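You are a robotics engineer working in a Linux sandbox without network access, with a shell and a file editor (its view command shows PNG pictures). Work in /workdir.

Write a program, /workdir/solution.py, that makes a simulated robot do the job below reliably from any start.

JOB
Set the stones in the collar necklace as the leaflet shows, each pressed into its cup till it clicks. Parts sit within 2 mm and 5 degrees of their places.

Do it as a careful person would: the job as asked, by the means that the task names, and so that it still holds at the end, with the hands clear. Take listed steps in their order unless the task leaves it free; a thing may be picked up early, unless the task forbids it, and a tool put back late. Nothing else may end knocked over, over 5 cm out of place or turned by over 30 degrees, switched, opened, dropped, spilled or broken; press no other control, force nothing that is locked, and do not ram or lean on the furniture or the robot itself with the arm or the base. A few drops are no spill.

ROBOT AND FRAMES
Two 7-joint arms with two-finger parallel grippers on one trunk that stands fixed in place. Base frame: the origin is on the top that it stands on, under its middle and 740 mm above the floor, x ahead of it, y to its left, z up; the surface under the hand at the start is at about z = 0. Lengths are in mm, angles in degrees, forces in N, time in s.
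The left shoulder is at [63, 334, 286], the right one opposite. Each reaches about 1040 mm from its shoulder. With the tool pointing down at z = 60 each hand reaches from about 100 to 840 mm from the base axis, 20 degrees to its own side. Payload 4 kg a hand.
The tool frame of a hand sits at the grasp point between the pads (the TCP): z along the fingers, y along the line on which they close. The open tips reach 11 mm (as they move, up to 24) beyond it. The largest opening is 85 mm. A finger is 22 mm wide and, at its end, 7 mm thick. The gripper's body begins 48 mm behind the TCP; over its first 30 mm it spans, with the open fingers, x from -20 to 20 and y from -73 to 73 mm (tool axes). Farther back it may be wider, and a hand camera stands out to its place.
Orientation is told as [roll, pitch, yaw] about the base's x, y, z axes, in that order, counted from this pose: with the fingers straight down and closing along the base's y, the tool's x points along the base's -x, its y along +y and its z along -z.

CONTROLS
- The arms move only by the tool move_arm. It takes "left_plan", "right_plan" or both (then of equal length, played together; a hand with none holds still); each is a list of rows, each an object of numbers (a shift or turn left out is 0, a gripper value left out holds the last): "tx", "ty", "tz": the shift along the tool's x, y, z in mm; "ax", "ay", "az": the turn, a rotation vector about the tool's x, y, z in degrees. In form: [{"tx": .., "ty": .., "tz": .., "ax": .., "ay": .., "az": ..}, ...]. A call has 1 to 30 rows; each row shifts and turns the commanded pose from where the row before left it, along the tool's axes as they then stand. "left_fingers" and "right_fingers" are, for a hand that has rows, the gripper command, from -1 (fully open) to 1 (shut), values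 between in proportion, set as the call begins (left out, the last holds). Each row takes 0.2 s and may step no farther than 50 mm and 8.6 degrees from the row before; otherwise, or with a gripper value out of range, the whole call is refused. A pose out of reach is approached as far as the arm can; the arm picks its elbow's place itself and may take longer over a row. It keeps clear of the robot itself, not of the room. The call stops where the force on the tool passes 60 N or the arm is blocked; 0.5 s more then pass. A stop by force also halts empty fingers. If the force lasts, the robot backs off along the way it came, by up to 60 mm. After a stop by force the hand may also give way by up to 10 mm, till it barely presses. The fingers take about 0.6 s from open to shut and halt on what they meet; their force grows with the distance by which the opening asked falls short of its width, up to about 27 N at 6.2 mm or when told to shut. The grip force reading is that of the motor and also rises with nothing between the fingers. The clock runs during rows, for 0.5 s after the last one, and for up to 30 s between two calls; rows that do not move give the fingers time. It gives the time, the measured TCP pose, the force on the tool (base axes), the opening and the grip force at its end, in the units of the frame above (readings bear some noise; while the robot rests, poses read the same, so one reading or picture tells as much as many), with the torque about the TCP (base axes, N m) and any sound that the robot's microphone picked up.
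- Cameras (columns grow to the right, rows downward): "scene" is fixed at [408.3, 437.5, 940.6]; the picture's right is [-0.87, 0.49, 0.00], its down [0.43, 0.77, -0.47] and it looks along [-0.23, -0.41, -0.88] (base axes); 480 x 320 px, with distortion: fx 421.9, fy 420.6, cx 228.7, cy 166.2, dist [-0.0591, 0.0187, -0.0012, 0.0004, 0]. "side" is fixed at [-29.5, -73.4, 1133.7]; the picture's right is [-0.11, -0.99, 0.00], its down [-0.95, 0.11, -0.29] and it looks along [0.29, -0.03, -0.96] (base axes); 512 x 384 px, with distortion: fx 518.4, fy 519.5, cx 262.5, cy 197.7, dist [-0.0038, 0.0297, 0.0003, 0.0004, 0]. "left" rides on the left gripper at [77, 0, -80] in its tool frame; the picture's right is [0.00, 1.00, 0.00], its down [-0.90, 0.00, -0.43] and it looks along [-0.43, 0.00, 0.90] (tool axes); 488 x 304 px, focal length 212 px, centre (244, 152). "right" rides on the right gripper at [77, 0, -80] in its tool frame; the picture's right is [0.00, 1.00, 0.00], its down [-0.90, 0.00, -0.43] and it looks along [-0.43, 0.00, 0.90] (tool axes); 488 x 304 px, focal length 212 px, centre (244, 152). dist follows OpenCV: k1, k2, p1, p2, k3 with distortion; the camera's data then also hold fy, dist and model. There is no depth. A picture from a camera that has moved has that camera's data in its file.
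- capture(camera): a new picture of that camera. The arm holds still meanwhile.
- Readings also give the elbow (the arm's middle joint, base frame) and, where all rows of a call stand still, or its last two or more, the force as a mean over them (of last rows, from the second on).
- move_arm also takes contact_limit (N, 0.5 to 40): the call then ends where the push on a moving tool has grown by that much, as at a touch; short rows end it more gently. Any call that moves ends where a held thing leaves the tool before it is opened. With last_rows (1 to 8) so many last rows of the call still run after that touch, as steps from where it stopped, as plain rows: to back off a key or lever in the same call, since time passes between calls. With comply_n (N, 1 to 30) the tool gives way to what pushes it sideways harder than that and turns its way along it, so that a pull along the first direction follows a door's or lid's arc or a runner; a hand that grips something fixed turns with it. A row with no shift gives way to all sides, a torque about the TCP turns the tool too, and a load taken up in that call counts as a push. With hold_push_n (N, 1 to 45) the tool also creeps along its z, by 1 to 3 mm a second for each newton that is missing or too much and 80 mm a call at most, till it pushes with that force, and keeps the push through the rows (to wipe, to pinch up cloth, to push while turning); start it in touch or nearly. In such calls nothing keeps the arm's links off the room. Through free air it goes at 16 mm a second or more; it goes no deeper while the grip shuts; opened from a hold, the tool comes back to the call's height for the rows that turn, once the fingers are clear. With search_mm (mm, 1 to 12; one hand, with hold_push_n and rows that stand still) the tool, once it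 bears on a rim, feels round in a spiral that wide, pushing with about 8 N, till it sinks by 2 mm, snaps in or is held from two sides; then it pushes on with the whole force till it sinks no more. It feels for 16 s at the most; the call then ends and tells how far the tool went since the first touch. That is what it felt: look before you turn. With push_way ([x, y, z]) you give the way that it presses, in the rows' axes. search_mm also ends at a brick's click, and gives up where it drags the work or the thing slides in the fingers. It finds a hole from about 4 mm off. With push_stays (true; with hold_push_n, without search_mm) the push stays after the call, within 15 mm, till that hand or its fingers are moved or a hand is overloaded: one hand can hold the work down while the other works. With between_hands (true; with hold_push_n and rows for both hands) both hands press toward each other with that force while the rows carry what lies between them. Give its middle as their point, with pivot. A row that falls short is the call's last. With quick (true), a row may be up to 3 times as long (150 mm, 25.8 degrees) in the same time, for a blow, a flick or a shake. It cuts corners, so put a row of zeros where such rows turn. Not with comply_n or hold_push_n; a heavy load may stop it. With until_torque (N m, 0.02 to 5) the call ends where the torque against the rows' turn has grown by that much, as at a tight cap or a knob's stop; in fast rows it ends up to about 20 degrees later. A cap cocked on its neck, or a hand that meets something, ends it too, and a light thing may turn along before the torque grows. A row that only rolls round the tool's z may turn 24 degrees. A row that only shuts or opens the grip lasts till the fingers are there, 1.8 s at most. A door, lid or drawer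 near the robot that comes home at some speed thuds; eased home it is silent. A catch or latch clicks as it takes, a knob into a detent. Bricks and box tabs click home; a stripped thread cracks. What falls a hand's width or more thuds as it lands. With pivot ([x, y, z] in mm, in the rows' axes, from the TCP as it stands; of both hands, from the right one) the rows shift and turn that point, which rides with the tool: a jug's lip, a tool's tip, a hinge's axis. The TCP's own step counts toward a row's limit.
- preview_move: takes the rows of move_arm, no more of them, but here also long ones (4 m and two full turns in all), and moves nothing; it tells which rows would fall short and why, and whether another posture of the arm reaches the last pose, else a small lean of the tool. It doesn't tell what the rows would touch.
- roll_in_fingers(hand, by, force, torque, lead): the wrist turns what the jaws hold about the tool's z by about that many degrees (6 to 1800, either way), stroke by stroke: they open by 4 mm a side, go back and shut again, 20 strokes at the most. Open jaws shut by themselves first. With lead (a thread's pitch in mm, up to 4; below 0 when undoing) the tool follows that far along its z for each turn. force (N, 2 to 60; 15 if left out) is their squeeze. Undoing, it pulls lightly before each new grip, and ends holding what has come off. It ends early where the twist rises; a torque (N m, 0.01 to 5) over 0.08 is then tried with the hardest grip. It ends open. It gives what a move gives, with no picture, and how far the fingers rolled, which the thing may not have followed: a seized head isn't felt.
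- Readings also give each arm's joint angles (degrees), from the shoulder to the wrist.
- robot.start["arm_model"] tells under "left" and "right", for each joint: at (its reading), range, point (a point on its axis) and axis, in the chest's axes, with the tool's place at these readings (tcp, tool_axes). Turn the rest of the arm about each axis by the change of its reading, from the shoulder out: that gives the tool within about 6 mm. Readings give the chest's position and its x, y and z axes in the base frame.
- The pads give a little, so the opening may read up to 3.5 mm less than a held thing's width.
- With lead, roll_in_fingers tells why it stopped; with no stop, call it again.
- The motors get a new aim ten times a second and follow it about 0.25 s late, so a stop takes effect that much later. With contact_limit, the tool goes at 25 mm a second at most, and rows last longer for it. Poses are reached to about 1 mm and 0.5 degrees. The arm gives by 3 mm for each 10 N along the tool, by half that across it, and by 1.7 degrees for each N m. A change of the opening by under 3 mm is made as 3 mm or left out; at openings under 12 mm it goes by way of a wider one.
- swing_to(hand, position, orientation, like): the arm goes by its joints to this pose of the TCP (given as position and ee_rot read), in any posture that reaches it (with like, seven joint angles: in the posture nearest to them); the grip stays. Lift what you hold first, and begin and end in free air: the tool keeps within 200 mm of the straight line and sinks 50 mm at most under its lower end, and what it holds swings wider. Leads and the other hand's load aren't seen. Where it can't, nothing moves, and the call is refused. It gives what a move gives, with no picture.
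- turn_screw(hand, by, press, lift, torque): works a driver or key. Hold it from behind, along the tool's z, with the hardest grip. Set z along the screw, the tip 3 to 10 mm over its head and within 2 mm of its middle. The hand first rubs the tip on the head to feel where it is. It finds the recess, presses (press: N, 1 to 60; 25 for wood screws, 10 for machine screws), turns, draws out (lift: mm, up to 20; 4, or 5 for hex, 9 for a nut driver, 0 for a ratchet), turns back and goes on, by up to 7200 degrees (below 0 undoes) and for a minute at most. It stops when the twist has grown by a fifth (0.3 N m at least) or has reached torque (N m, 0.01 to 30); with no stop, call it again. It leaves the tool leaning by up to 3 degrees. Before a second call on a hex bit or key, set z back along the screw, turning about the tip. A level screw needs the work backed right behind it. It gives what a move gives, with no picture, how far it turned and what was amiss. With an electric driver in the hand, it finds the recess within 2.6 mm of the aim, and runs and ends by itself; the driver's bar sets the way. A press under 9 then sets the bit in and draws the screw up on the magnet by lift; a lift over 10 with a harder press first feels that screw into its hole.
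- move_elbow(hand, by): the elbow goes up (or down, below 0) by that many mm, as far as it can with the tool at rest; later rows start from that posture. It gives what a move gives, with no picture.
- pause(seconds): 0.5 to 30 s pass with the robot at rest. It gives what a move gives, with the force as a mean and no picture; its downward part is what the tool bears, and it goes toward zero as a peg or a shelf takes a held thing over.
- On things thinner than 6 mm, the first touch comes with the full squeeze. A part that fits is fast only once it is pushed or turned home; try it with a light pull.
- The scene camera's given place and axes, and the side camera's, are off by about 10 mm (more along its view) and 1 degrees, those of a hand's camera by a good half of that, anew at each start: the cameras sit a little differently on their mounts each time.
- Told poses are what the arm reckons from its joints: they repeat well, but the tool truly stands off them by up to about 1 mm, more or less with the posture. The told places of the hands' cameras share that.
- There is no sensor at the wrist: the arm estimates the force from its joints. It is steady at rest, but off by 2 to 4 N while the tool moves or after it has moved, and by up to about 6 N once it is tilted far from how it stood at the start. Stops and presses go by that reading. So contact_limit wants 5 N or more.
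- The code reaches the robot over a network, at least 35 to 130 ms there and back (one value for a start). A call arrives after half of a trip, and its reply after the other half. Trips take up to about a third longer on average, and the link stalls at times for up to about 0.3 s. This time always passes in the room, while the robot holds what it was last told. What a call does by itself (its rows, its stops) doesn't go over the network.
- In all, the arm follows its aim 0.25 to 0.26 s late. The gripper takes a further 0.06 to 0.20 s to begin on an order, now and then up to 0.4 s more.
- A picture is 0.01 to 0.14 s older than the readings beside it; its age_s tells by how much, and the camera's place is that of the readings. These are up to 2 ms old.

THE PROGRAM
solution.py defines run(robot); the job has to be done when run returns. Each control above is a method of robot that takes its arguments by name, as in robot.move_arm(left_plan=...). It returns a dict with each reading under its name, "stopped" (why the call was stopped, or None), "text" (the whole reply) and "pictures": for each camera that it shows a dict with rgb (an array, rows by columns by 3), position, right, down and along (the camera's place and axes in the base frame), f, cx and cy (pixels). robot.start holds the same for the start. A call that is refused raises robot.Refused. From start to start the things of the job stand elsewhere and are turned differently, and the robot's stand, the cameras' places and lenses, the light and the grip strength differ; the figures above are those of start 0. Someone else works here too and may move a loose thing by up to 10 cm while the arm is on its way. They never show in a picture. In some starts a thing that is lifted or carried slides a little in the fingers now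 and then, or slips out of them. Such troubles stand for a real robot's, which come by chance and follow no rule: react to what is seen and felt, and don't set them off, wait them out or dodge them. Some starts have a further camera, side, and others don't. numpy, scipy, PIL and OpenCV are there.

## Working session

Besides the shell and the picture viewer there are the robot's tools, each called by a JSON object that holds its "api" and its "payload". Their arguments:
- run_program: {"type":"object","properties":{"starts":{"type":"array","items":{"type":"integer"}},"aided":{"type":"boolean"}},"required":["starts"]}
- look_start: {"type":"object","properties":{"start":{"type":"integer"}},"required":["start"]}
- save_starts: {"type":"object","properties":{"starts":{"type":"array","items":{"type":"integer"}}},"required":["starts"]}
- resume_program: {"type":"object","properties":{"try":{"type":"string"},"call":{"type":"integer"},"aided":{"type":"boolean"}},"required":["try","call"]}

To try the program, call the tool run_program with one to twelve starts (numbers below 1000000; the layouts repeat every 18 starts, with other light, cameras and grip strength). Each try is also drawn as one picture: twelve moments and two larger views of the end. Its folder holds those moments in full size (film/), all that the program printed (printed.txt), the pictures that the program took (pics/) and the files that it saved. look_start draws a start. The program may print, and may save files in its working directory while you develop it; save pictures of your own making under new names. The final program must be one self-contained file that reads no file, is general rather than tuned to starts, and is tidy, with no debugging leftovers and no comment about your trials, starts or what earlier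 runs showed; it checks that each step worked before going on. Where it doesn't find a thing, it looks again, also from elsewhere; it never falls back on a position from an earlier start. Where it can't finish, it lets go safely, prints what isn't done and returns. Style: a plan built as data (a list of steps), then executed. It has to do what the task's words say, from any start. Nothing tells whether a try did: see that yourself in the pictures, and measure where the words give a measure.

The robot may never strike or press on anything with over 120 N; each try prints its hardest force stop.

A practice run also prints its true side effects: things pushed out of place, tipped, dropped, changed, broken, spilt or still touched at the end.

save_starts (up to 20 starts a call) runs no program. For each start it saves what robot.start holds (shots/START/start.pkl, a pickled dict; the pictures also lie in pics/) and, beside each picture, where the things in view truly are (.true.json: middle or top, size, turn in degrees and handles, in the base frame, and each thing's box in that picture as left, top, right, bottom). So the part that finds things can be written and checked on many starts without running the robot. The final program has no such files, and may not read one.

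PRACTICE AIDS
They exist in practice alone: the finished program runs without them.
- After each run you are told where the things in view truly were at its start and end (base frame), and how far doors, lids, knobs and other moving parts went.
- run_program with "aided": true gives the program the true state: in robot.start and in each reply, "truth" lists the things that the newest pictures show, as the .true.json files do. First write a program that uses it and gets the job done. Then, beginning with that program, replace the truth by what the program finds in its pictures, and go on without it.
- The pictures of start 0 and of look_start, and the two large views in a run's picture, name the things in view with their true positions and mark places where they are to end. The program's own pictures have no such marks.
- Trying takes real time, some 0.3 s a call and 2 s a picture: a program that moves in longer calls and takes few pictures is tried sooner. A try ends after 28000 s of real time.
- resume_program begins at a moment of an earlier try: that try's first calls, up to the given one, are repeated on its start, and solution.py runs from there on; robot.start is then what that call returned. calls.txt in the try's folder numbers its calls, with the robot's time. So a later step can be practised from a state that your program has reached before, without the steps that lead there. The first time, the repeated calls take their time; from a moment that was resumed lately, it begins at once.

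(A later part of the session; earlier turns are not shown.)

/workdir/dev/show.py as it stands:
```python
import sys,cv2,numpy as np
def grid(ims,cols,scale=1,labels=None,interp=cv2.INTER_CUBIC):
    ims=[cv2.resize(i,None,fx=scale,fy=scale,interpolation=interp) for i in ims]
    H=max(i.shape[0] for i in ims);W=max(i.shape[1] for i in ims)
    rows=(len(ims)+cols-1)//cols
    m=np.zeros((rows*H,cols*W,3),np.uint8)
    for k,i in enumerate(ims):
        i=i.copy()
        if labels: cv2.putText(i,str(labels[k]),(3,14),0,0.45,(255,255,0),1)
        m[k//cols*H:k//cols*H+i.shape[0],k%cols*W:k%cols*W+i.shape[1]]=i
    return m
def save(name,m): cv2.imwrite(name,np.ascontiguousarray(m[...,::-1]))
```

{"api": "run_program", "payload": {"starts": [26,28,33,35,36,37,38,40,42,44,48,50], "aided": true}}

```text
start 26: the program ran to its end; ended at 704 s after 498 calls; force stops 0; side effects: none; picture: runs/021_start26/film.png
truly, at the start (base frame, mm): pearl stone middle [196.0, 271.0, 7.0], turned -9.0 degrees; round stone middle [169.0, -321.0, 6.0], turned -174.0 degrees; pearl stone middle [334.0, 129.0, 16.0], turned 168.0 degrees; round stone middle [88.0, -247.0, 6.0], turned 78.0 degrees; pearl stone middle [258.0, 273.0, 6.0], turned 33.0 degrees; round stone middle [233.0, -429.0, 16.0], turned -31.0 degrees; pearl stone middle [151.0, 238.0, 6.0], turned 11.0 degrees; oval stone middle [278.0, 229.0, 16.0], turned 35.0 degrees; square stone middle [277.0, 21.0, 16.0], turned -130.0 degrees; oval stone middle [287.0, -377.0, 16.0], turned -124.0 degrees; oval stone middle [287.0, -429.0, 16.0], turned -131.0 degrees; square stone middle [159.0, 96.0, 6.0], turned 167.0 degrees; oval stone middle [233.0, -377.0, 16.0], turned -145.0 degrees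; hexagon stone middle [222.0, 283.0, 6.0], turned 9.0 degrees; teardrop stone middle [288.0, -273.0, 16.0], turned -88.0 degrees; necklace leaflet middle [614.0, -90.0, 133.0], turned -85.0 degrees
truly, at the end (base frame, mm): pearl stone middle [374.0, -47.0, 30.0], turned -28.0 degrees; round stone middle [328.0, -118.0, 30.0], turned 123.0 degrees; pearl stone middle [333.0, -147.0, 30.0], turned 153.0 degrees; round stone middle [350.0, -172.0, 30.0], turned 2.0 degrees; pearl stone middle [374.0, -189.0, 30.0], turned 0.0 degrees; round stone middle [350.0, -64.0, 30.0], turned -91.0 degrees; pearl stone middle [333.0, -89.0, 30.0], turned -21.0 degrees; oval stone middle [301.0, -138.0, 30.0], turned 89.0 degrees; square stone middle [316.0, -176.0, 30.0], turned -180.0 degrees; oval stone middle [301.0, -98.0, 30.0], turned -90.0 degrees; oval stone middle [344.0, -30.0, 30.0], turned -90.0 degrees; square stone middle [316.0, -60.0, 30.0], turned -179.0 degrees; oval stone middle [344.0, -206.0, 30.0], turned 90.0 degrees; hexagon stone middle [272.0, -118.0, 30.0], turned 30.0 degrees; teardrop stone middle [235.0, -118.0, 30.0], turned -91.0 degrees; collar necklace middle [344.0, -118.0, 25.0], turned -90.0 degrees
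All stones are set.

start 28: the program ran to its end; ended at 646 s after 476 calls; force stops 0; side effects: none; picture: runs/021_start28/film.png
truly, at the start (base frame, mm): pearl stone middle [293.0, 268.0, 6.0], turned 139.0 degrees; round stone middle [81.0, -256.0, 6.0], turned -146.0 degrees; pearl stone middle [151.0, 242.0, 6.0], turned 8.0 degrees; round stone middle [157.0, -333.0, 6.0], turned -114.0 degrees; pearl stone middle [269.0, 229.0, 16.0], turned 35.0 degrees; round stone middle [233.0, -429.0, 16.0], turned -31.0 degrees; pearl stone middle [169.0, 72.0, 7.0], turned -85.0 degrees; oval stone middle [135.0, 63.0, 6.0], turned 19.0 degrees; square stone middle [193.0, 272.0, 6.0], turned -4.0 degrees; oval stone middle [287.0, -377.0, 16.0], turned -124.0 degrees; oval stone middle [287.0, -429.0, 16.0], turned -131.0 degrees; square stone middle [324.0, 186.0, 16.0], turned -86.0 degrees; oval stone middle [233.0, -377.0, 16.0], turned -145.0 degrees; hexagon stone middle [160.0, 149.0, 6.0], turned 30.0 degrees; teardrop stone middle [288.0, -273.0, 16.0], turned -88.0 degrees; polishing cloth middle [368.0, -625.0, 18.0], its own corners [[276.0, -570.0, 11.0], [274.0, -638.0, 8.0], [445.0, -659.0, 1.0], [460.0, -559.0, 2.0]], 27% lying open
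truly, at the end (base frame, mm): pearl stone middle [377.0, -189.0, 30.0], turned 109.0 degrees; round stone middle [352.0, -172.0, 30.0], turned 91.0 degrees; pearl stone middle [377.0, -46.0, 30.0], turned -33.0 degrees; round stone middle [330.0, -118.0, 30.0], turned 125.0 degrees; pearl stone middle [336.0, -88.0, 30.0], turned 4.0 degrees; round stone middle [352.0, -63.0, 30.0], turned -91.0 degrees; pearl stone middle [336.0, -147.0, 30.0], turned -60.0 degrees; oval stone middle [303.0, -138.0, 30.0], turned -89.0 degrees; square stone middle [319.0, -176.0, 30.0], turned 1.0 degrees; oval stone middle [303.0, -97.0, 30.0], turned -90.0 degrees; oval stone middle [347.0, -30.0, 30.0], turned -90.0 degrees; square stone middle [319.0, -59.0, 30.0], turned -90.0 degrees; oval stone middle [347.0, -205.0, 30.0], turned 91.0 degrees; hexagon stone middle [274.0, -118.0, 30.0], turned -29.0 degrees; teardrop stone middle [238.0, -118.0, 30.0], turned -90.0 degrees; collar necklace middle [347.0, -118.0, 25.0], turned -90.0 degrees
All stones are set.

start 33: the program ran to its end; ended at 674 s after 495 calls; force stops 0; side effects: none; picture: runs/021_start33/film.png
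truly, at the start (base frame, mm): pearl stone middle [130.0, 92.0, 6.0], turned 78.0 degrees; round stone middle [107.0, -241.0, 6.0], turned -33.0 degrees; pearl stone middle [122.0, 139.0, 6.0], turned 177.0 degrees; round stone middle [13.0, -241.0, 6.0], turned -164.0 degrees; pearl stone middle [191.0, 264.0, 7.0], turned 177.0 degrees; pearl stone middle [120.0, 192.0, 6.0], turned -98.0 degrees; oval stone middle [157.0, 196.0, 16.0], turned -124.0 degrees; square stone middle [280.0, 111.0, 16.0], turned 5.0 degrees; oval stone middle [237.0, -377.0, 16.0], turned -124.0 degrees; oval stone middle [237.0, -429.0, 16.0], turned -131.0 degrees; square stone middle [230.0, 184.0, 16.0], turned 163.0 degrees; oval stone middle [183.0, -377.0, 16.0], turned -145.0 degrees; hexagon stone middle [269.0, 228.0, 16.0], turned 164.0 degrees; teardrop stone middle [238.0, -273.0, 16.0], turned -88.0 degrees; polishing cloth middle [318.0, -625.0, 18.0], its own corners [[226.0, -570.0, 11.0], [224.0, -638.0, 8.0], [395.0, -659.0, 1.0], [410.0, -559.0, 2.0]], 27% lying open; necklace leaflet middle [575.0, -230.0, 133.0], turned -89.0 degrees
truly, at the end (base frame, mm): pearl stone middle [326.0, -46.0, 30.0], turned 33.0 degrees; round stone middle [280.0, -117.0, 30.0], turned 27.0 degrees; pearl stone middle [285.0, -88.0, 30.0], turned 131.0 degrees; round stone middle [302.0, -171.0, 30.0], turned 0.0 degrees; pearl stone middle [326.0, -188.0, 30.0], turned 150.0 degrees; round stone middle [301.0, -63.0, 30.0], turned -60.0 degrees; pearl stone middle [285.0, -147.0, 30.0], turned -144.0 degrees; oval stone middle [253.0, -138.0, 30.0], turned -90.0 degrees; square stone middle [268.0, -176.0, 30.0], turned -89.0 degrees; oval stone middle [253.0, -97.0, 30.0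], turned -91.0 degrees; oval stone middle [296.0, -30.0, 30.0], turned 89.0 degrees; square stone middle [268.0, -59.0, 30.0], turned -180.0 degrees; oval stone middle [296.0, -205.0, 30.0], turned -89.0 degrees; hexagon stone middle [224.0, -117.0, 30.0], turned 150.0 degrees; teardrop stone middle [188.0, -118.0, 30.0], turned -90.0 degrees; collar necklace middle [296.0, -117.0, 25.0], turned -90.0 degrees
All stones are set.

start 35: the program ran to its end; ended at 609 s after 460 calls; force stops 0; side effects: none; picture: runs/021_start35/film.png
truly, at the start (base frame, mm): pearl stone middle [335.0, 269.0, 6.0], turned -98.0 degrees; round stone middle [156.0, -326.0, 6.0], turned -17.0 degrees; pearl stone middle [326.0, 149.0, 16.0], turned -49.0 degrees; round stone middle [148.0, -273.0, 6.0], turned 26.0 degrees; pearl stone middle [236.0, 48.0, 16.0], turned -53.0 degrees; round stone middle [233.0, -429.0, 16.0], turned -31.0 degrees; pearl stone middle [161.0, 149.0, 6.0], turned 46.0 degrees; oval stone middle [150.0, 96.0, 6.0], turned 100.0 degrees; square stone middle [188.0, 272.0, 6.0], turned -22.0 degrees; oval stone middle [287.0, -377.0, 16.0], turned -124.0 degrees; oval stone middle [287.0, -429.0, 16.0], turned -131.0 degrees; square stone middle [319.0, 213.0, 16.0], turned -22.0 degrees; oval stone middle [233.0, -377.0, 16.0], turned -145.0 degrees; hexagon stone middle [173.0, 49.0, 6.0], turned -82.0 degrees; teardrop stone middle [288.0, -273.0, 16.0], turned -88.0 degrees; necklace leaflet middle [607.0, -160.0, 133.0], turned -89.0 degrees
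truly, at the end (base frame, mm): pearl stone middle [378.0, -45.0, 30.0], turned -113.0 degrees; round stone middle [353.0, -170.0, 30.0], turned -62.0 degrees; pearl stone middle [337.0, -87.0, 30.0], turned -96.0 degrees; round stone middle [331.0, -116.0, 30.0], turned 118.0 degrees; pearl stone middle [336.0, -145.0, 30.0], turned -98.0 degrees; round stone middle [353.0, -62.0, 30.0], turned -92.0 degrees; pearl stone middle [377.0, -187.0, 30.0], turned -2.0 degrees; oval stone middle [304.0, -136.0, 30.0], turned 91.0 degrees; square stone middle [319.0, -58.0, 30.0], turned 0.0 degrees; oval stone middle [304.0, -95.0, 30.0], turned -90.0 degrees; oval stone middle [348.0, -28.0, 30.0], turned -91.0 degrees; square stone middle [319.0, -174.0, 30.0], turned 1.0 degrees; oval stone middle [347.0, -204.0, 30.0], turned 91.0 degrees; hexagon stone middle [275.0, -116.0, 30.0], turned -90.0 degrees; teardrop stone middle [239.0, -115.0, 30.0], turned -91.0 degrees; collar necklace middle [348.0, -116.0, 25.0], turned -90.0 degrees
All stones are set.

start 36: the program ran to its end; ended at 650 s after 475 calls; force stops 0; side effects: none; picture: runs/021_start36/film.png
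truly, at the start (base frame, mm): pearl stone middle [94.0, 49.0, 6.0], turned -49.0 degrees; round stone middle [107.0, -223.0, 6.0], turned 11.0 degrees; pearl stone middle [262.0, 86.0, 16.0], turned 54.0 degrees; round stone middle [218.0, -336.0, 16.0], turned 81.0 degrees; pearl stone middle [259.0, 272.0, 6.0], turned 171.0 degrees; round stone middle [183.0, -429.0, 16.0], turned -31.0 degrees; pearl stone middle [114.0, 2.0, 6.0], turned 76.0 degrees; oval stone middle [199.0, 210.0, 16.0], turned 41.0 degrees; square stone middle [244.0, 162.0, 16.0], turned -60.0 degrees; oval stone middle [237.0, -377.0, 16.0], turned -124.0 degrees; oval stone middle [237.0, -429.0, 16.0], turned -131.0 degrees; square stone middle [255.0, 34.0, 16.0], turned -123.0 degrees; oval stone middle [183.0, -377.0, 16.0], turned -145.0 degrees; hexagon stone middle [284.0, 145.0, 16.0], turned -83.0 degrees; teardrop stone middle [238.0, -273.0, 16.0], turned -88.0 degrees; necklace leaflet middle [575.0, -53.0, 133.0], turned -93.0 degrees
truly, at the end (base frame, mm): pearl stone middle [324.0, -188.0, 30.0], turned -95.0 degrees; round stone middle [279.0, -117.0, 30.0], turned 88.0 degrees; pearl stone middle [284.0, -146.0, 30.0], turned 54.0 degrees; round stone middle [300.0, -171.0, 30.0], turned 124.0 degrees; pearl stone middle [326.0, -46.0, 30.0], turned 138.0 degrees; round stone middle [301.0, -63.0, 30.0], turned -61.0 degrees; pearl stone middle [285.0, -87.0, 30.0], turned 106.0 degrees; oval stone middle [252.0, -96.0, 30.0], turned 90.0 degrees; square stone middle [267.0, -58.0, 30.0], turned -90.0 degrees; oval stone middle [295.0, -204.0, 30.0], turned -91.0 degrees; oval stone middle [237.0, -429.0, 16.0], turned -131.0 degrees; square stone middle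 [266.0, -175.0, 30.0], turned -91.0 degrees; oval stone middle [296.0, -29.0, 30.0], turned -90.0 degrees; hexagon stone middle [223.0, -116.0, 30.0], turned -91.0 degrees; teardrop stone middle [187.0, -116.0, 30.0], turned -90.0 degrees; collar necklace middle [295.0, -117.0, 25.0], turned -90.0 degrees
All stones are set.

start 37: the program ran to its end; ended at 759 s after 562 calls; force stops 0; side effects: none; picture: runs/021_start37/film.png
truly, at the start (base frame, mm): pearl stone middle [142.0, 237.0, 6.0], turned 88.0 degrees; round stone middle [135.0, -259.0, 6.0], turned -120.0 degrees; pearl stone middle [238.0, 157.0, 16.0], turned 21.0 degrees; round stone middle [211.0, -272.0, 16.0], turned -52.0 degrees; pearl stone middle [214.0, 112.0, 16.0], turned -90.0 degrees; round stone middle [233.0, -429.0, 16.0], turned -31.0 degrees; pearl stone middle [207.0, 49.0, 16.0], turned -22.0 degrees; oval stone middle [226.0, 254.0, 6.0], turned 57.0 degrees; square stone middle [283.0, 273.0, 6.0], turned 130.0 degrees; oval stone middle [287.0, -377.0, 16.0], turned -124.0 degrees; oval stone middle [287.0, -429.0, 16.0], turned -131.0 degrees; square stone middle [168.0, 46.0, 6.0], turned 107.0 degrees; oval stone middle [233.0, -377.0, 16.0], turned -145.0 degrees; hexagon stone middle [133.0, 127.0, 6.0], turned 62.0 degrees; teardrop stone middle [288.0, -273.0, 16.0], turned -88.0 degrees; polishing cloth middle [368.0, -625.0, 18.0], its own corners [[276.0, -570.0, 11.0], [274.0, -638.0, 8.0], [445.0, -659.0, 1.0], [460.0, -559.0, 2.0]], 27% lying open
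truly, at the end (base frame, mm): pearl stone middle [335.0, -147.0, 30.0], turned 56.0 degrees; round stone middle [351.0, -172.0, 30.0], turned -179.0 degrees; pearl stone middle [376.0, -189.0, 30.0], turned -37.0 degrees; round stone middle [330.0, -118.0, 30.0], turned -31.0 degrees; pearl stone middle [376.0, -47.0, 30.0], turned -104.0 degrees; round stone middle [352.0, -64.0, 30.0], turned -91.0 degrees; pearl stone middle [335.0, -89.0, 30.0], turned -53.0 degrees; oval stone middle [346.0, -30.0, 30.0], turned -91.0 degrees; square stone middle [318.0, -60.0, 30.0], turned -180.0 degrees; oval stone middle [303.0, -138.0, 30.0], turned -89.0 degrees; oval stone middle [346.0, -206.0, 30.0], turned -89.0 degrees; square stone middle [318.0, -176.0, 30.0], turned 90.0 degrees; oval stone middle [303.0, -97.0, 30.0], turned 90.0 degrees; hexagon stone middle [274.0, -118.0, 30.0], turned 31.0 degrees; teardrop stone middle [237.0, -118.0, 30.0], turned -90.0 degrees; collar necklace middle [346.0, -118.0, 25.0], turned -90.0 degrees
All stones are set.

start 38: the program ran to its end; ended at 629 s after 471 calls; force stops 0; side effects: none; picture: runs/021_start38/film.png
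truly, at the start (base frame, mm): pearl stone middle [225.0, 227.0, 16.0], turned 72.0 degrees; round stone middle [218.0, -300.0, 16.0], turned 168.0 degrees; pearl stone middle [178.0, 277.0, 6.0], turned 28.0 degrees; round stone middle [106.0, -249.0, 6.0], turned 176.0 degrees; pearl stone middle [180.0, 244.0, 6.0], turned -81.0 degrees; round stone middle [233.0, -429.0, 16.0], turned -31.0 degrees; pearl stone middle [136.0, 35.0, 6.0], turned 51.0 degrees; oval stone middle [306.0, 275.0, 6.0], turned 143.0 degrees; square stone middle [179.0, 122.0, 6.0], turned 42.0 degrees; oval stone middle [287.0, -377.0, 16.0], turned -124.0 degrees; oval stone middle [287.0, -429.0, 16.0], turned -131.0 degrees; square stone middle [156.0, 106.0, 6.0], turned 81.0 degrees; oval stone middle [233.0, -377.0, 16.0], turned -145.0 degrees; hexagon stone middle [274.0, 210.0, 16.0], turned -117.0 degrees; teardrop stone middle [288.0, -273.0, 16.0], turned -88.0 degrees; polishing cloth middle [368.0, -625.0, 18.0], its own corners [[276.0, -570.0, 11.0], [274.0, -638.0, 8.0], [445.0, -659.0, 1.0], [460.0, -559.0, 2.0]], 27% lying open
truly, at the end (base frame, mm): pearl stone middle [336.0, -90.0, 30.0], turned 27.0 degrees; round stone middle [330.0, -119.0, 30.0], turned -179.0 degrees; pearl stone middle [376.0, -48.0, 30.0], turned -2.0 degrees; round stone middle [352.0, -173.0, 30.0], turned 120.0 degrees; pearl stone middle [377.0, -190.0, 30.0], turned -142.0 degrees; round stone middle [352.0, -65.0, 30.0], turned -92.0 degrees; pearl stone middle [336.0, -148.0, 30.0], turned -8.0 degrees; oval stone middle [347.0, -31.0, 30.0], turned 90.0 degrees; square stone middle [318.0, -61.0, 30.0], turned 91.0 degrees; oval stone middle [347.0, -207.0, 30.0], turned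 -90.0 degrees; oval stone middle [303.0, -99.0, 30.0], turned -91.0 degrees; square stone middle [319.0, -177.0, 30.0], turned 91.0 degrees; oval stone middle [303.0, -139.0, 30.0], turned 92.0 degrees; hexagon stone middle [274.0, -119.0, 30.0], turned -150.0 degrees; teardrop stone middle [238.0, -119.0, 30.0], turned -89.0 degrees; collar necklace middle [347.0, -119.0, 25.0], turned -90.0 degrees
All stones are set.

start 40: the program ran to its end; ended at 665 s after 489 calls; force stops 0; side effects: none; picture: runs/021_start40/film.png
truly, at the start (base frame, mm): pearl stone middle [226.0, 17.0, 16.0], turned -129.0 degrees; round stone middle [94.0, -232.0, 6.0], turned 128.0 degrees; pearl stone middle [190.0, 89.0, 7.0], turned 95.0 degrees; round stone middle [136.0, -268.0, 6.0], turned -137.0 degrees; pearl stone middle [144.0, 31.0, 6.0], turned 85.0 degrees; round stone middle [233.0, -429.0, 16.0], turned -31.0 degrees; pearl stone middle [248.0, 274.0, 6.0], turned 81.0 degrees; oval stone middle [158.0, -7.0, 6.0], turned 8.0 degrees; square stone middle [337.0, 231.0, 16.0], turned 139.0 degrees; oval stone middle [287.0, -377.0, 16.0], turned -124.0 degrees; oval stone middle [287.0, -429.0, 16.0], turned -131.0 degrees; square stone middle [228.0, 203.0, 16.0], turned 106.0 degrees; oval stone middle [233.0, -377.0, 16.0], turned -145.0 degrees; hexagon stone middle [337.0, 144.0, 16.0], turned 23.0 degrees; teardrop stone middle [288.0, -273.0, 16.0], turned -88.0 degrees; polishing cloth middle [368.0, -625.0, 18.0], its own corners [[276.0, -570.0, 11.0], [274.0, -638.0, 8.0], [445.0, -659.0, 1.0], [460.0, -559.0, 2.0]], 27% lying open
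truly, at the end (base frame, mm): pearl stone middle [334.0, -146.0, 30.0], turned -179.0 degrees; round stone middle [350.0, -171.0, 30.0], turned 58.0 degrees; pearl stone middle [374.0, -188.0, 30.0], turned -88.0 degrees; round stone middle [328.0, -117.0, 30.0], turned -61.0 degrees; pearl stone middle [334.0, -88.0, 30.0], turned 57.0 degrees; round stone middle [350.0, -63.0, 30.0], turned -90.0 degrees; pearl stone middle [374.0, -46.0, 30.0], turned 35.0 degrees; oval stone middle [301.0, -138.0, 30.0], turned 91.0 degrees; square stone middle [316.0, -59.0, 30.0], turned -180.0 degrees; oval stone middle [301.0, -97.0, 30.0], turned -90.0 degrees; oval stone middle [345.0, -29.0, 30.0], turned -90.0 degrees; square stone middle [316.0, -175.0, 30.0], turned 92.0 degrees; oval stone middle [345.0, -205.0, 30.0], turned 91.0 degrees; hexagon stone middle [272.0, -117.0, 30.0], turned -29.0 degrees; teardrop stone middle [236.0, -117.0, 30.0], turned -89.0 degrees; collar necklace middle [345.0, -117.0, 25.0], turned -90.0 degrees
All stones are set.

start 42: the program ran to its end; ended at 645 s after 491 calls; force stops 0; side effects: none; picture: runs/021_start42/film.png
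truly, at the start (base frame, mm): pearl stone middle [221.0, 181.0, 16.0], turned -176.0 degrees; round stone middle [153.0, -303.0, 6.0], turned -63.0 degrees; pearl stone middle [139.0, 107.0, 6.0], turned 87.0 degrees; round stone middle [127.0, -255.0, 6.0], turned -45.0 degrees; pearl stone middle [298.0, 258.0, 6.0], turned -146.0 degrees; round stone middle [233.0, -429.0, 16.0], turned -31.0 degrees; pearl stone middle [170.0, 156.0, 6.0], turned -35.0 degrees; oval stone middle [157.0, 21.0, 6.0], turned 165.0 degrees; square stone middle [136.0, 258.0, 6.0], turned -152.0 degrees; oval stone middle [287.0, -377.0, 16.0], turned -124.0 degrees; oval stone middle [287.0, -429.0, 16.0], turned -131.0 degrees; square stone middle [149.0, 70.0, 6.0], turned -50.0 degrees; oval stone middle [233.0, -377.0, 16.0], turned -145.0 degrees; hexagon stone middle [196.0, 226.0, 11.0], turned 86.0 degrees; teardrop stone middle [288.0, -273.0, 16.0], turned -88.0 degrees; polishing cloth middle [368.0, -625.0, 18.0], its own corners [[276.0, -570.0, 11.0], [274.0, -638.0, 8.0], [445.0, -659.0, 1.0], [460.0, -559.0, 2.0]], 27% lying open
truly, at the end (base frame, mm): pearl stone middle [374.0, -190.0, 30.0], turned 160.0 degrees; round stone middle [350.0, -173.0, 30.0], turned -89.0 degrees; pearl stone middle [333.0, -148.0, 30.0], turned 39.0 degrees; round stone middle [328.0, -118.0, 30.0], turned 146.0 degrees; pearl stone middle [374.0, -47.0, 30.0], turned -162.0 degrees; round stone middle [350.0, -64.0, 30.0], turned -91.0 degrees; pearl stone middle [333.0, -89.0, 30.0], turned -80.0 degrees; oval stone middle [301.0, -139.0, 30.0], turned 90.0 degrees; square stone middle [316.0, -60.0, 30.0], turned -180.0 degrees; oval stone middle [301.0, -98.0, 30.0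], turned -90.0 degrees; oval stone middle [344.0, -31.0, 30.0], turned -92.0 degrees; square stone middle [316.0, -177.0, 30.0], turned -90.0 degrees; oval stone middle [345.0, -206.0, 30.0], turned 91.0 degrees; hexagon stone middle [272.0, -118.0, 30.0], turned 90.0 degrees; teardrop stone middle [236.0, -119.0, 30.0], turned -90.0 degrees; collar necklace middle [344.0, -118.0, 25.0], turned -90.0 degrees
All stones are set.

start 44: the program ran to its end; ended at 700 s after 508 calls; force stops 0; side effects: none; picture: runs/021_start44/film.png
truly, at the start (base frame, mm): pearl stone middle [196.0, 271.0, 7.0], turned -9.0 degrees; round stone middle [169.0, -321.0, 6.0], turned -174.0 degrees; pearl stone middle [334.0, 129.0, 16.0], turned 168.0 degrees; round stone middle [88.0, -247.0, 6.0], turned 78.0 degrees; pearl stone middle [258.0, 273.0, 6.0], turned 33.0 degrees; round stone middle [233.0, -429.0, 16.0], turned -31.0 degrees; pearl stone middle [151.0, 238.0, 6.0], turned 11.0 degrees; oval stone middle [278.0, 229.0, 16.0], turned 35.0 degrees; square stone middle [277.0, 21.0, 16.0], turned -130.0 degrees; oval stone middle [287.0, -377.0, 16.0], turned -124.0 degrees; oval stone middle [287.0, -429.0, 16.0], turned -131.0 degrees; square stone middle [159.0, 96.0, 6.0], turned 167.0 degrees; oval stone middle [233.0, -377.0, 16.0], turned -145.0 degrees; hexagon stone middle [222.0, 283.0, 6.0], turned 9.0 degrees; teardrop stone middle [288.0, -273.0, 16.0], turned -88.0 degrees; necklace leaflet middle [614.0, -90.0, 133.0], turned -85.0 degrees
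truly, at the end (base frame, mm): pearl stone middle [377.0, -44.0, 30.0], turned -30.0 degrees; round stone middle [331.0, -115.0, 30.0], turned 123.0 degrees; pearl stone middle [336.0, -145.0, 30.0], turned 152.0 degrees; round stone middle [353.0, -170.0, 30.0], turned 2.0 degrees; pearl stone middle [377.0, -187.0, 30.0], turned -9.0 degrees; round stone middle [353.0, -61.0, 30.0], turned -94.0 degrees; pearl stone middle [337.0, -86.0, 30.0], turned -32.0 degrees; oval stone middle [304.0, -136.0, 30.0], turned 92.0 degrees; square stone middle [319.0, -174.0, 30.0], turned 180.0 degrees; oval stone middle [304.0, -95.0, 30.0], turned -91.0 degrees; oval stone middle [348.0, -28.0, 30.0], turned -90.0 degrees; square stone middle [319.0, -57.0, 30.0], turned -179.0 degrees; oval stone middle [347.0, -203.0, 30.0], turned 91.0 degrees; hexagon stone middle [275.0, -115.0, 30.0], turned 30.0 degrees; teardrop stone middle [239.0, -115.0, 30.0], turned -89.0 degrees; collar necklace middle [347.0, -115.0, 25.0], turned -90.0 degrees
All stones are set.

start 48: the program ran to its end; ended at 543 s after 426 calls; force stops 0; side effects: none; picture: runs/021_start48/film.png
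truly, at the start (base frame, mm): pearl stone middle [196.0, 274.0, 6.0], turned -10.0 degrees; round stone middle [183.0, -325.0, 16.0], turned -119.0 degrees; pearl stone middle [245.0, 276.0, 6.0], turned 121.0 degrees; round stone middle [117.0, -233.0, 6.0], turned 0.0 degrees; pearl stone middle [260.0, 129.0, 16.0], turned 52.0 degrees; round stone middle [183.0, -429.0, 16.0], turned -31.0 degrees; pearl stone middle [143.0, 291.0, 6.0], turned -58.0 degrees; oval stone middle [220.0, 29.0, 16.0], turned 51.0 degrees; square stone middle [186.0, 230.0, 16.0], turned 103.0 degrees; oval stone middle [237.0, -377.0, 16.0], turned -124.0 degrees; oval stone middle [237.0, -429.0, 16.0], turned -131.0 degrees; square stone middle [121.0, 69.0, 6.0], turned 106.0 degrees; oval stone middle [183.0, -377.0, 16.0], turned -145.0 degrees; hexagon stone middle [112.0, 21.0, 6.0], turned -143.0 degrees; teardrop stone middle [238.0, -273.0, 16.0], turned -88.0 degrees; necklace leaflet middle [563.0, -99.0, 133.0], turned -93.0 degrees
truly, at the end (base frame, mm): pearl stone middle [324.0, -190.0, 30.0], turned -56.0 degrees; round stone middle [300.0, -173.0, 30.0], turned -151.0 degrees; pearl stone middle [283.0, -90.0, 30.0], turned 90.0 degrees; round stone middle [277.0, -119.0, 30.0], turned -88.0 degrees; pearl stone middle [283.0, -148.0, 30.0], turned 37.0 degrees; round stone middle [299.0, -65.0, 30.0], turned -58.0 degrees; pearl stone middle [324.0, -48.0, 30.0], turned -89.0 degrees; oval stone middle [250.0, -140.0, 30.0], turned 91.0 degrees; square stone middle [266.0, -61.0, 30.0], turned 0.0 degrees; oval stone middle [250.0, -99.0, 30.0], turned -90.0 degrees; oval stone middle [294.0, -31.0, 30.0], turned 89.0 degrees; square stone middle [266.0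, -177.0, 30.0], turned 0.0 degrees; oval stone middle [294.0, -207.0, 30.0], turned -89.0 degrees; hexagon stone middle [221.0, -119.0, 30.0], turned -149.0 degrees; teardrop stone middle [185.0, -119.0, 30.0], turned -89.0 degrees; collar necklace middle [294.0, -119.0, 25.0], turned -90.0 degrees
All stones are set.

start 50: the program ran to its end; ended at 606 s after 461 calls; force stops 0; side effects: none; picture: runs/021_start50/film.png
truly, at the start (base frame, mm): pearl stone middle [189.0, 30.0, 7.0], turned -95.0 degrees; round stone middle [133.0, -222.0, 6.0], turned 132.0 degrees; pearl stone middle [224.0, 129.0, 16.0], turned 71.0 degrees; round stone middle [264.0, -327.0, 16.0], turned -173.0 degrees; pearl stone middle [168.0, 223.0, 6.0], turned -139.0 degrees; round stone middle [233.0, -429.0, 16.0], turned -31.0 degrees; pearl stone middle [268.0, 83.0, 16.0], turned -176.0 degrees; oval stone middle [228.0, 292.0, 6.0], turned 169.0 degrees; square stone middle [265.0, 117.0, 16.0], turned -166.0 degrees; oval stone middle [287.0, -377.0, 16.0], turned -124.0 degrees; oval stone middle [287.0, -429.0, 16.0], turned -131.0 degrees; square stone middle [159.0, -2.0, 6.0], turned -150.0 degrees; oval stone middle [233.0, -377.0, 16.0], turned -145.0 degrees; hexagon stone middle [149.0, 149.0, 6.0], turned -87.0 degrees; teardrop stone middle [288.0, -273.0, 16.0], turned -88.0 degrees; polishing cloth middle [368.0, -625.0, 18.0], its own corners [[276.0, -570.0, 11.0], [274.0, -638.0, 8.0], [445.0, -659.0, 1.0], [460.0, -559.0, 2.0]], 27% lying open
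truly, at the end (base frame, mm): pearl stone middle [334.0, -148.0, 30.0], turned -59.0 degrees; round stone middle [328.0, -119.0, 30.0], turned -150.0 degrees; pearl stone middle [374.0, -190.0, 30.0], turned 39.0 degrees; round stone middle [350.0, -173.0, 30.0], turned -159.0 degrees; pearl stone middle [374.0, -47.0, 30.0], turned -166.0 degrees; round stone middle [350.0, -64.0, 30.0], turned -95.0 degrees; pearl stone middle [333.0, -89.0, 30.0], turned 150.0 degrees; oval stone middle [344.0, -31.0, 30.0], turned 90.0 degrees; square stone middle [316.0, -177.0, 30.0], turned -180.0 degrees; oval stone middle [301.0, -139.0, 30.0], turned -89.0 degrees; oval stone middle [345.0, -206.0, 30.0], turned -90.0 degrees; square stone middle [316.0, -60.0, 30.0], turned -90.0 degrees; oval stone middle [301.0, -98.0, 30.0], turned 91.0 degrees; hexagon stone middle [272.0, -119.0, 30.0], turned -150.0 degrees; teardrop stone middle [236.0, -119.0, 30.0], turned -90.0 degrees; collar necklace middle [344.0, -119.0, 25.0], turned -90.0 degrees
All stones are set.
```

```bash
cd /workdir; grep -n "PRINT\|STOP\|HEARD\|stray" runs/021_start*/dbg.txt | cut -c1-220; ls runs/021_start36 runs/021_start36/film
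```

```text
runs/021_start26/dbg.txt:168:#371 PRINT Step 4, oval: the stone doesn't lie as it did; trying again.
runs/021_start26/dbg.txt:230:#498 PRINT All stones are set.
runs/021_start28/dbg.txt:165:#371 PRINT Step 5, square: the stone doesn't lie as it did; trying again.
runs/021_start28/dbg.txt:217:#476 PRINT All stones are set.
runs/021_start33/dbg.txt:174:#391 PRINT Step 5, square: the stone doesn't lie as it did; trying again.
runs/021_start33/dbg.txt:222:#495 PRINT All stones are set.
runs/021_start35/dbg.txt:26:#87    STOP stopped in row 10 (right hand): the held thing left the tool; the commanded pose is now th (0.70 1.60 1.50) (0.00 -0.40 0.10) (-44.00 -21.20 75.10 110.10 21.10 76.80 62.60) (22.50 
runs/021_start35/dbg.txt:27:#87 PRINT Step 2, pearl: stopped in row 10 (right hand): the held thing left the tool; the commanded pose is now the measured one; trying again.
runs/021_start35/dbg.txt:28:#91   stray pearl [356.9 -55.3 28.0] T:pear [355.0, -57.0, 33.0] y-82.0 t0
runs/021_start35/dbg.txt:32:#100   stray pearl [346.1 -31.7 28.0] T:pear [355.0, -57.0, 33.0] y-82.0 t0
runs/021_start35/dbg.txt:219:#460 PRINT All stones are set.
runs/021_start36/dbg.txt:117:#274    HEARD pop
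runs/021_start36/dbg.txt:123:#278 PRINT Step 4, oval: the stone doesn't sink into its cup; trying again.
runs/021_start36/dbg.txt:224:#475 PRINT All stones are set.
runs/021_start37/dbg.txt:50:#136 PRINT Step 2, pearl: the stone doesn't lie as it did; trying again.
runs/021_start37/dbg.txt:165:#368 PRINT Step 4, oval: the fingers didn't close on the stone's band; trying again.
runs/021_start37/dbg.txt:265:#562 PRINT All stones are set.
runs/021_start38/dbg.txt:102:#233 PRINT Step 4, oval: the stone doesn't lie as it did; trying again.
runs/021_start38/dbg.txt:215:#471 PRINT All stones are set.
runs/021_start40/dbg.txt:188:#409    STOP stopped in row 9 (right hand): the held thing left the tool; the commanded pose is now the (1.40 -0.20 -0.40) (-1.20 -0.20 0.50) (-46.10 -18.00 78.40 110.20 18.30 74.60 68.20) (2
runs/021_start40/dbg.txt:189:#409 PRINT Step 5, square: stopped in row 9 (right hand): the held thing left the tool; the commanded pose is now the measured one; trying again.
runs/021_start40/dbg.txt:227:#489 PRINT All stones are set.
runs/021_start42/dbg.txt:70:#182    STOP stopped in row 8 (left hand): the held thing left the tool; the commanded pose is now the  (-2.00 -0.20 1.20) (-0.40 -1.00 1.00) (81.50 50.30 19.90 72.70 -26.10 66.20 -48.60) (-11
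runs/021_start42/dbg.txt:71:#182 PRINT Step 3, round: stopped in row 8 (left hand): the held thing left the tool; the commanded pose is now the measured one; trying again.
runs/021_start42/dbg.txt:206:#446 PRINT Step 6, hexagon: there is no way to take the hexagon stone; trying again.
runs/021_start42/dbg.txt:230:#491 PRINT All stones are set.
runs/021_start44/dbg.txt:187:#400 PRINT Step 5, square: the stone doesn't lie as it did; trying again.
runs/021_start44/dbg.txt:238:#508 PRINT All stones are set.
runs/021_start48/dbg.txt:88:#207    STOP stopped in row 9 (left hand): the arm was blocked (arm near the robot's body); the command (0.50 0.30 2.10) (-2.00 -2.70 1.10) (81.00 53.50 7.30 64.60 -11.10 49.10 16.30) (-46.40 
runs/021_start48/dbg.txt:89:#207 PRINT Step 3, round: stopped in row 9 (left hand): the arm was blocked (arm near the robot's body); the commanded pose is now the measured one; trying again.
runs/021_start48/dbg.txt:197:#426 PRINT All stones are set.
runs/021_start50/dbg.txt:209:#461 PRINT All stones are set.
runs/021_start36:
calls.txt
dbg.txt
film
film.png
log.pkl
pics
printed.txt
solution.py

runs/021_start36/film:
00_0s.png
01_23s.png
02_50s.png
03_87s.png
04_120s.png
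05_157s.png
06_196s.png
07_253s.png
08_314s.png
09_433s.png
10_539s.png
11_650s.png
```

View /workdir/runs/021_start36/film.png

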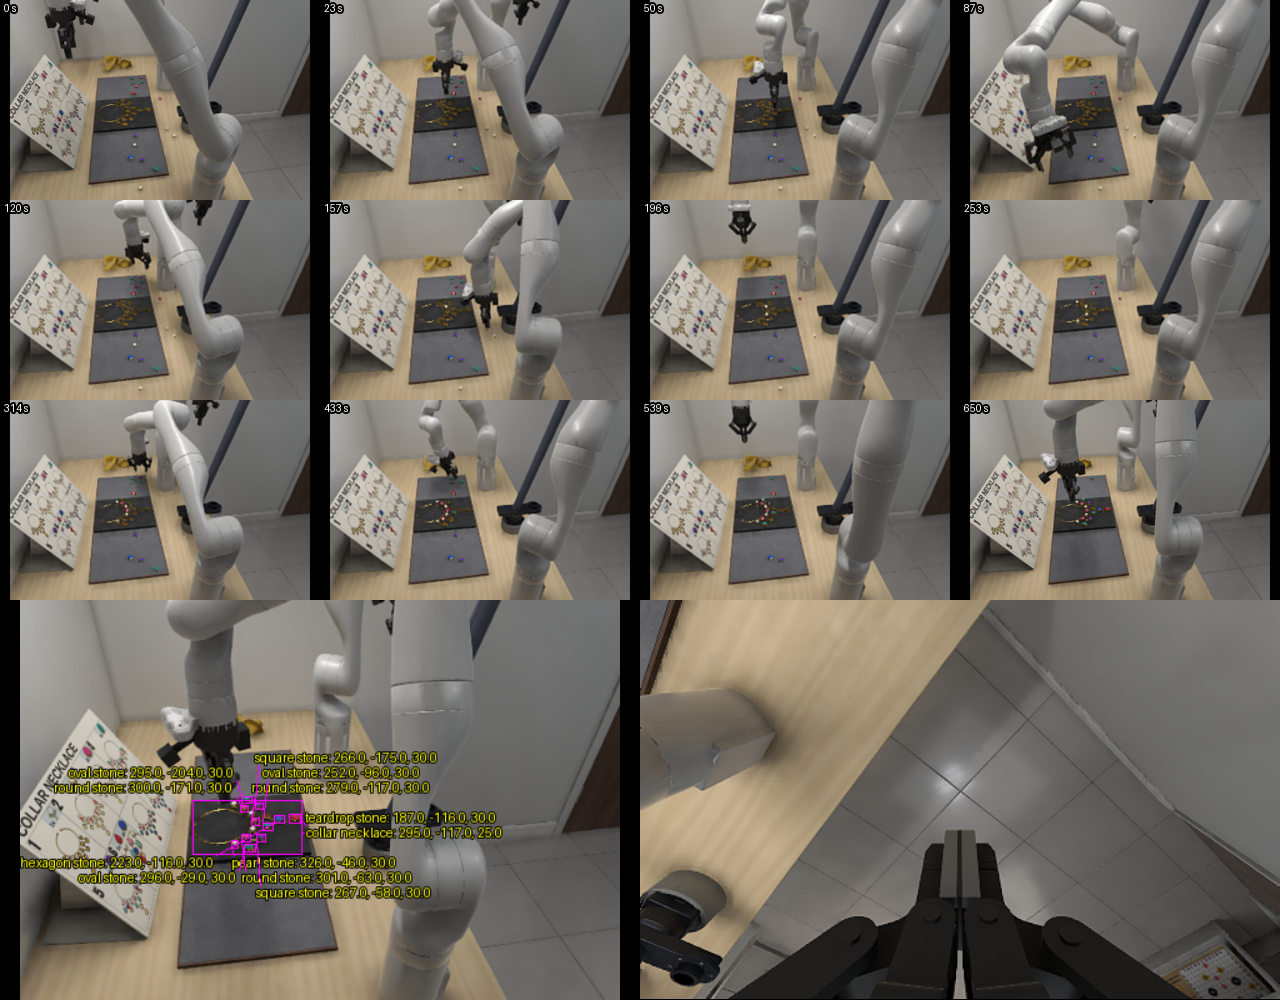

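```bash
cd /workdir; sed -n 104,140p runs/021_start36/dbg.txt | cut -c1-260; sed -n 268,284p runs/021_start36/calls.txt | cut -c1-250
```

```text
#253   fit oval 1 (oval [199.4 210.0 15.2] 0.00 130.95 0.02) T:oval [199.0, 210.0, 16.0] y41.0 t0
#253   plan set ((r 4.40 0 66) (r 4.50 0 246) (r 4.60 0 225) (r 4.90 -10 65) (r 4.90 -10 45) (r 4.90 -10 225)) 13
#253 switch to right
#260   fit oval 2 (oval [199.9 209.2 15.2] 0.00 -49.20 0.04) T:oval [199.0, 210.0, 16.0] y41.0 t0
#260   plan set ((r 3.00 0 66) (r 3.40 -10 65) (r 4.00 -10 45) (r 4.10 0 45) (r 4.30 0 246) (r 4.30 0 225)) 13
#264   took [-0.39 0.59 0.46] gap 14.80 14.76 held [0.00 0.00 26.7] pitch 0.00 0.00 (73.30 50.10 -3.90 82.20 4.30 47.60 -117.50)
#267   hover cup [1.25 -0.61 0.00] true ([-0.26 1.00 23.2] 0) [0.68 0.00 21.1]
#268   above [-0.65 -0.36 5.00]
#269   seat (0 0 0) [-0.51 -0.69 1.90] [0.70 -1.60 19.3]
#270   seat (1.60 0 0) [-0.20 -0.64 1.90] [3.20 -0.20 18.4]
#271   seat (-1.60 0 0) [-0.85 -0.32 1.90] [-2.20 -2.30 18.5]
#272   seat (0.80 1.40 0) [-0.40 -0.61 1.00] [0.60 1.80 14.4]
#273   seat (-0.80 -1.40 0) [-0.58 -1.08 1.00] [-1.20 -2.70 14.6]
#274    HEARD pop
#274   seat (0.80 -1.40 0) [-0.11 -2.39 1.90] [0.20 -0.50 16.8]
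#275   seat (-0.80 1.40 0) [-1.45 0.30 3.50] [-1.20 -2.10 23.6]
#276   seat (3.20 0 0) [2.30 -0.90 3.50] [0.20 -2.60 25.0]
#277   seat (-3.20 0 0) [-3.42 -0.46 3.40] [-3.40 -1.40 24.1]
#278   seat (0.80 1.40 0) [0.58 0.84 3.50] [-1.30 -1.00 25.1]
#278 PRINT Step 4, oval: the stone doesn't sink into its cup; trying again.
#278 CUP oval [102.0 -20.4 27.0]
#282   put [-0.35 1.08 1.70] [-0.10 -0.50 5.30] (45.00 43.10 -16.40 101.70 18.20 37.50 -71.50)
#290   fit oval 1 (oval [321.2 57.1 15.2] 0.00 -7.20 0.02) T:oval [321.0, 57.0, 16.0] y82.0 t0
#290   plan set ((r 2.80 0 127) (r 2.90 0 106) (r 3.50 -10 106) (r 3.50 0 286) (r 3.60 -10 127) (l 3.60 0 229)) 20
#293   fit oval 2 (oval [321.0 57.5 15.2] 0.00 -8.05 0.04) T:oval [321.0, 57.0, 16.0] y82.0 t0
#293   plan set ((r 2.30 0 126) (r 2.90 0 106) (r 3.00 -10 126) (r 3.40 0 286) (r 3.40 -10 105) (l 3.60 0 229)) 20
#297   took [-0.22 0.54 -0.04] gap 14.80 14.76 held [0.00 -0.00 26.7] pitch 0.00 0.00 (44.50 43.40 -17.10 101.80 19.00 37.40 -69.80)
#300   hover cup [0.88 0.69 0.00] true ([-0.09 1.15 21.2] 0) [0.19 -0.00 20.6]
#301   above [-0.28 0.07 5.80]
#302   seat (0 0 0) [-0.50 -0.60 0.00] [-3.10 -0.20 11.5]
#307   top [0.94 -0.30 -0.10] [0.70 -0.10 11.7] 0.00
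#308    press [-0.30 -0.18 -5.95] [0.57 0.66 -0.90] [-1.00 -0.70 15.1] (snap)
#309 CUP oval [58.4 87.6 27.0]
#312   fit oval 1 (oval [237.0 -376.5 15.2] 0.00 146.34 0.04) T:oval [237.0, -377.0, 16.0] y-124.0 t0
#312   plan set ((r 5.90 -20 171) (l 6.10 10 232) (r 6.20 -20 151) (l 6.30 -10 52) (l 6.50 10 212) (l 7.20 -10 32)) 12
#312    no way [240.6 -0.60 75.8 35.8 0.00 -0.00 -0.00] [184.4 -14.8 74.0 171.5 0.00 -20.0 0.00]
#312    no way [240.6 -0.60 75.8 35.8 0.00 -0.00 -0.00] [184.2 -14.9 74.0 150.9 0.00 -20.0 0.00]
268 369.8 s move_arm
269 371.6 s move_arm
270 373.4 s move_arm
271 375.1 s move_arm
272 376.9 s move_arm
273 378.6 s move_arm
274 380.4 s move_arm
275 382.2 s move_arm
276 383.9 s move_arm
277 385.7 s move_arm
278 387.4 s move_arm
279 388.4 s move_arm
280 388.6 s preview_move
281 391.0 s move_arm
282 392.7 s move_arm
283 394.6 s move_arm
284 395.8 s move_arm
```

```bash
cd /workdir; grep -l "HEARD" runs/*/dbg.txt | head -20; grep -h "HEARD" runs/*/dbg.txt | awk '{$1="";print}' | sort | uniq -c; grep -h "seat" runs/02[01]_*/dbg.txt | awk '{print $3,$4,$5}' | sort | uniq -c
```

```text
runs/021_start36/dbg.txt
      1  HEARD pop
      9 (-0.80 -1.40 0)
      5 (-0.80 1.40 0)
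     16 (-1.60 0 0)
      3 (-3.20 0 0)
    350 (0 0 0)
      7 (0.80 -1.40 0)
     13 (0.80 1.40 0)
     41 (1.60 0 0)
      3 (3.20 0 0)
```

```bash
cd /workdir/dev; cat data.py; cat t10.py; grep -n -B3 -A12 "no way to take" ../runs/021_start42/dbg.txt | cut -c1-200; grep -n -B6 -A6 "didn't close" ../runs/021_start37/dbg.txt | cut -c1-220
```

```text
import pickle,glob,sys,numpy as np,cv2,re
sys.path.insert(0,'/workdir/dev')
from show import *
np.set_printoptions(suppress=True,linewidth=200,precision=2)
for f in sorted(glob.glob('/workdir/dev/parts/[a-z]_*.py')): exec(compile(open(f).read(),f,'exec'))
exec(open('/workdir/dev/debug.py').read())
class FakeHand:
    def __init__(s,mount,bias): s.mount,s.bias=mount,bias
def cups_at(run):
    L=[(int(l.split()[0][1:])) for l in open(f'/workdir/runs/{run}/dbg.txt') if ' CUP ' in l]
    return lambda tag:sum(t<tag for t in L)-1
def new_cups(n=0): return [Cup(st,k,np.array([u,v,RIM_Z]),i<n) for i,(st,k,u,v) in enumerate(PLAN)]
def load(run,keep=None):
    d=pickle.load(open(f'/workdir/runs/{run}/log.pkl','rb')); out=[]; which=cups_at(run)
    for e in d['log']:
        if e['side'] not in d['hands'] or (keep and not keep(e)): continue
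        m,b,bp,bR,*w=d['hands'][e['side']]
        if e['pic']['rgb'].ndim<3: e['pic']['rgb']=cv2.imdecode(e['pic']['rgb'],1)
        h=FakeHand(m,b); h.white=w[0] if w else None; h.told=Pose(*e['told']); h.opening=e['opening']
        v=View(h,e['pic']); v.tag=e['tag']; v.truth=e['truth']; v.run=run; v.side=e['side']; v.e=e; out.append(v)
        v.board=Board(Pose(bp,bR),new_cups(max(0,which(v.tag))))
        if e.get('necklace'):
            v.board.necklace=Pose(*e['necklace'])
            for c,fl in zip(v.board.cups,e['filled']): c.filled=fl
    return out
# spotting statistics over logged views: misses and false finds
from t6 import *
import collections,os
ims.clear(); labs.clear()
runs=[os.path.basename(r) for r in sorted(glob.glob('../runs/019_*')+glob.glob('../runs/020_*')) if os.path.exists(r+'/log.pkl')]
runs=runs[int(sys.argv[1])::int(sys.argv[2])]; rec=[]
for r in runs:
    for v in load(r,lambda e:e['tag']>15 and 'held' not in e and e['tag']<330):
        b=v.board; b.follow(v); b.mask(v); S=spot_stones(v,b,True)
        T=[t for t in v.truth if 'stone' in t['name']]
        for t in T:
            P=np.array(t['centre'],float)
            if t['centre'][2]!=30 and v.covers(P,16) and sample(v.beside_stones,v.pixels(P[None]))[0]>0.5:
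                m=[s for s in S if np.linalg.norm((s.middle-P)[:2])<14]
                k=t['name'].split()[0]; d=np.linalg.norm(P-v.camera.p)
                if not m or (m[0].kind not in (k,None)): rec.append(('miss' if not m else 'kind',r,v.tag,k,t['tilt'],round(d),fmt(P),crop(v,P,24,0.4)))
                else: rec.append(('ok',r,v.tag,k,t['tilt'],round(d),fmt(P),None))
        for s in S:
            if not any(np.linalg.norm((s.middle-t['centre'])[:2])<14 and t['centre'][2]!=30 for t in T):
                rec.append(('false',r,v.tag,s.kind,0,round(np.linalg.norm(s.middle-v.camera.p)),fmt(s.middle),crop(v,s.middle,24,0.4)))
pickle.dump(rec,open(f'spot{sys.argv[1]}.pkl','wb'))
203-#446   plan turn () 0
204-#446   plan shift () 0
205-#446   plan rescue () 0
206:#446 PRINT Step 6, hexagon: there is no way to take the hexagon stone; trying again.
207-#450   fit hexagon 1 (hexagon [195.6 224.7 5.20] 0.00 -15.26 1.03) T:hexa [196.0, 226.0, 11.0] y86.0 t49
208-#453   fit hexagon 2 (hexagon [196.9 225.2 10.6] 45.96 168.69 0.16) T:hexa [196.0, 226.0, 11.0] y86.0 t49
209-#453   plan turn () 0
210-#453   plan shift () 0
211-#453   plan rescue ((r 2.60 0 264) (r 2.80 0 254) (r 3.20 0 244) (r 3.20 20 265) (r 3.30 0 233) (r 3.40 0 84)) 15
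212-#456   fit hexagon 3 (hexagon [197.2 225.1 10.7] 47.48 -118.04 0.18) T:hexa [196.0, 226.0, 11.0] y86.0 t49
213-#456   plan turn () 0
214-#456   plan shift () 0
215-#456   plan rescue ((r 2.00 0 264) (r 2.10 0 254) (r 3.10 0 244) (r 3.20 0 233) (r 3.20 20 264) (r 3.20 0 84)) 14
216-#460   took [-0.32 1.55 -0.24] gap 19.60 19.99 held [-4.53 0.92 21.7] pitch -0.00 -0.00 (55.40 60.80 -42.60 76.70 43.30 59.20 54.90)
217-#463   put [-0.06 0.91 -0.84] [0.40 0.20 1.00] (45.30 56.10 -40.50 84.40 41.10 55.10 52.70)
218-#468   fit hexagon 1 (hexagon [276.6 164.8 15.2] 0.00 30.00 0.07) T:hexa [277.0, 165.0, 16.0] y60.0 t0
159-#356   fit pearl 2 (oval [226.0 255.4 6.80] 180.00 -31.78 0.09) T:oval [226.0, 254.0, 6.0] y57.0 t180
160-#356   plan turn ((l 7.50 -20 238) (r 7.50 -20 143) (l 8.50 -30 237) (l 8.60 -35 237) (l 9.80 -35 109) (l 9.90 -30 108)) 8
161-#356 switch to left
162-#364   fit oval 3 (oval [225.0 253.5 6.80] 180.00 -31.25 0.15) T:oval [226.0, 254.0, 6.0] y57.0 t180
163-#364   plan turn ((l 6.60 -20 239) (l 7.20 -30 238) (l 7.50 -35 238) (r 8.70 -20 144) (l 9.30 -25 239) (l 9.60 -35 110)) 8
164-#368   took [2.52 0.07 0.37] gap 0.00 20.48 held [-5.32 -0.00 20.8] pitch -30.00 60.00 (27.10 47.50 44.60 135.20 -52.90 55.90 27.50)
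165:#368 PRINT Step 4, oval: the fingers didn't close on the stone's band; trying again.
166-#375   fit pearl 1 None T:oval [137.0, 236.0, 7.0] y47.0 t120
167-#378   fit pearl 2 None T:oval [137.0, 236.0, 7.0] y47.0 t120
168-#378   fit pearl 1 None T:oval [137.0, 236.0, 7.0] y47.0 t120
169-#381   fit pearl 2 None T:oval [137.0, 236.0, 7.0] y47.0 t120
170-#381   fit pearl 1 None T:oval [137.0, 236.0, 7.0] y47.0 t120
171-#384   fit pearl 2 None T:oval [137.0, 236.0, 7.0] y47.0 t120
```

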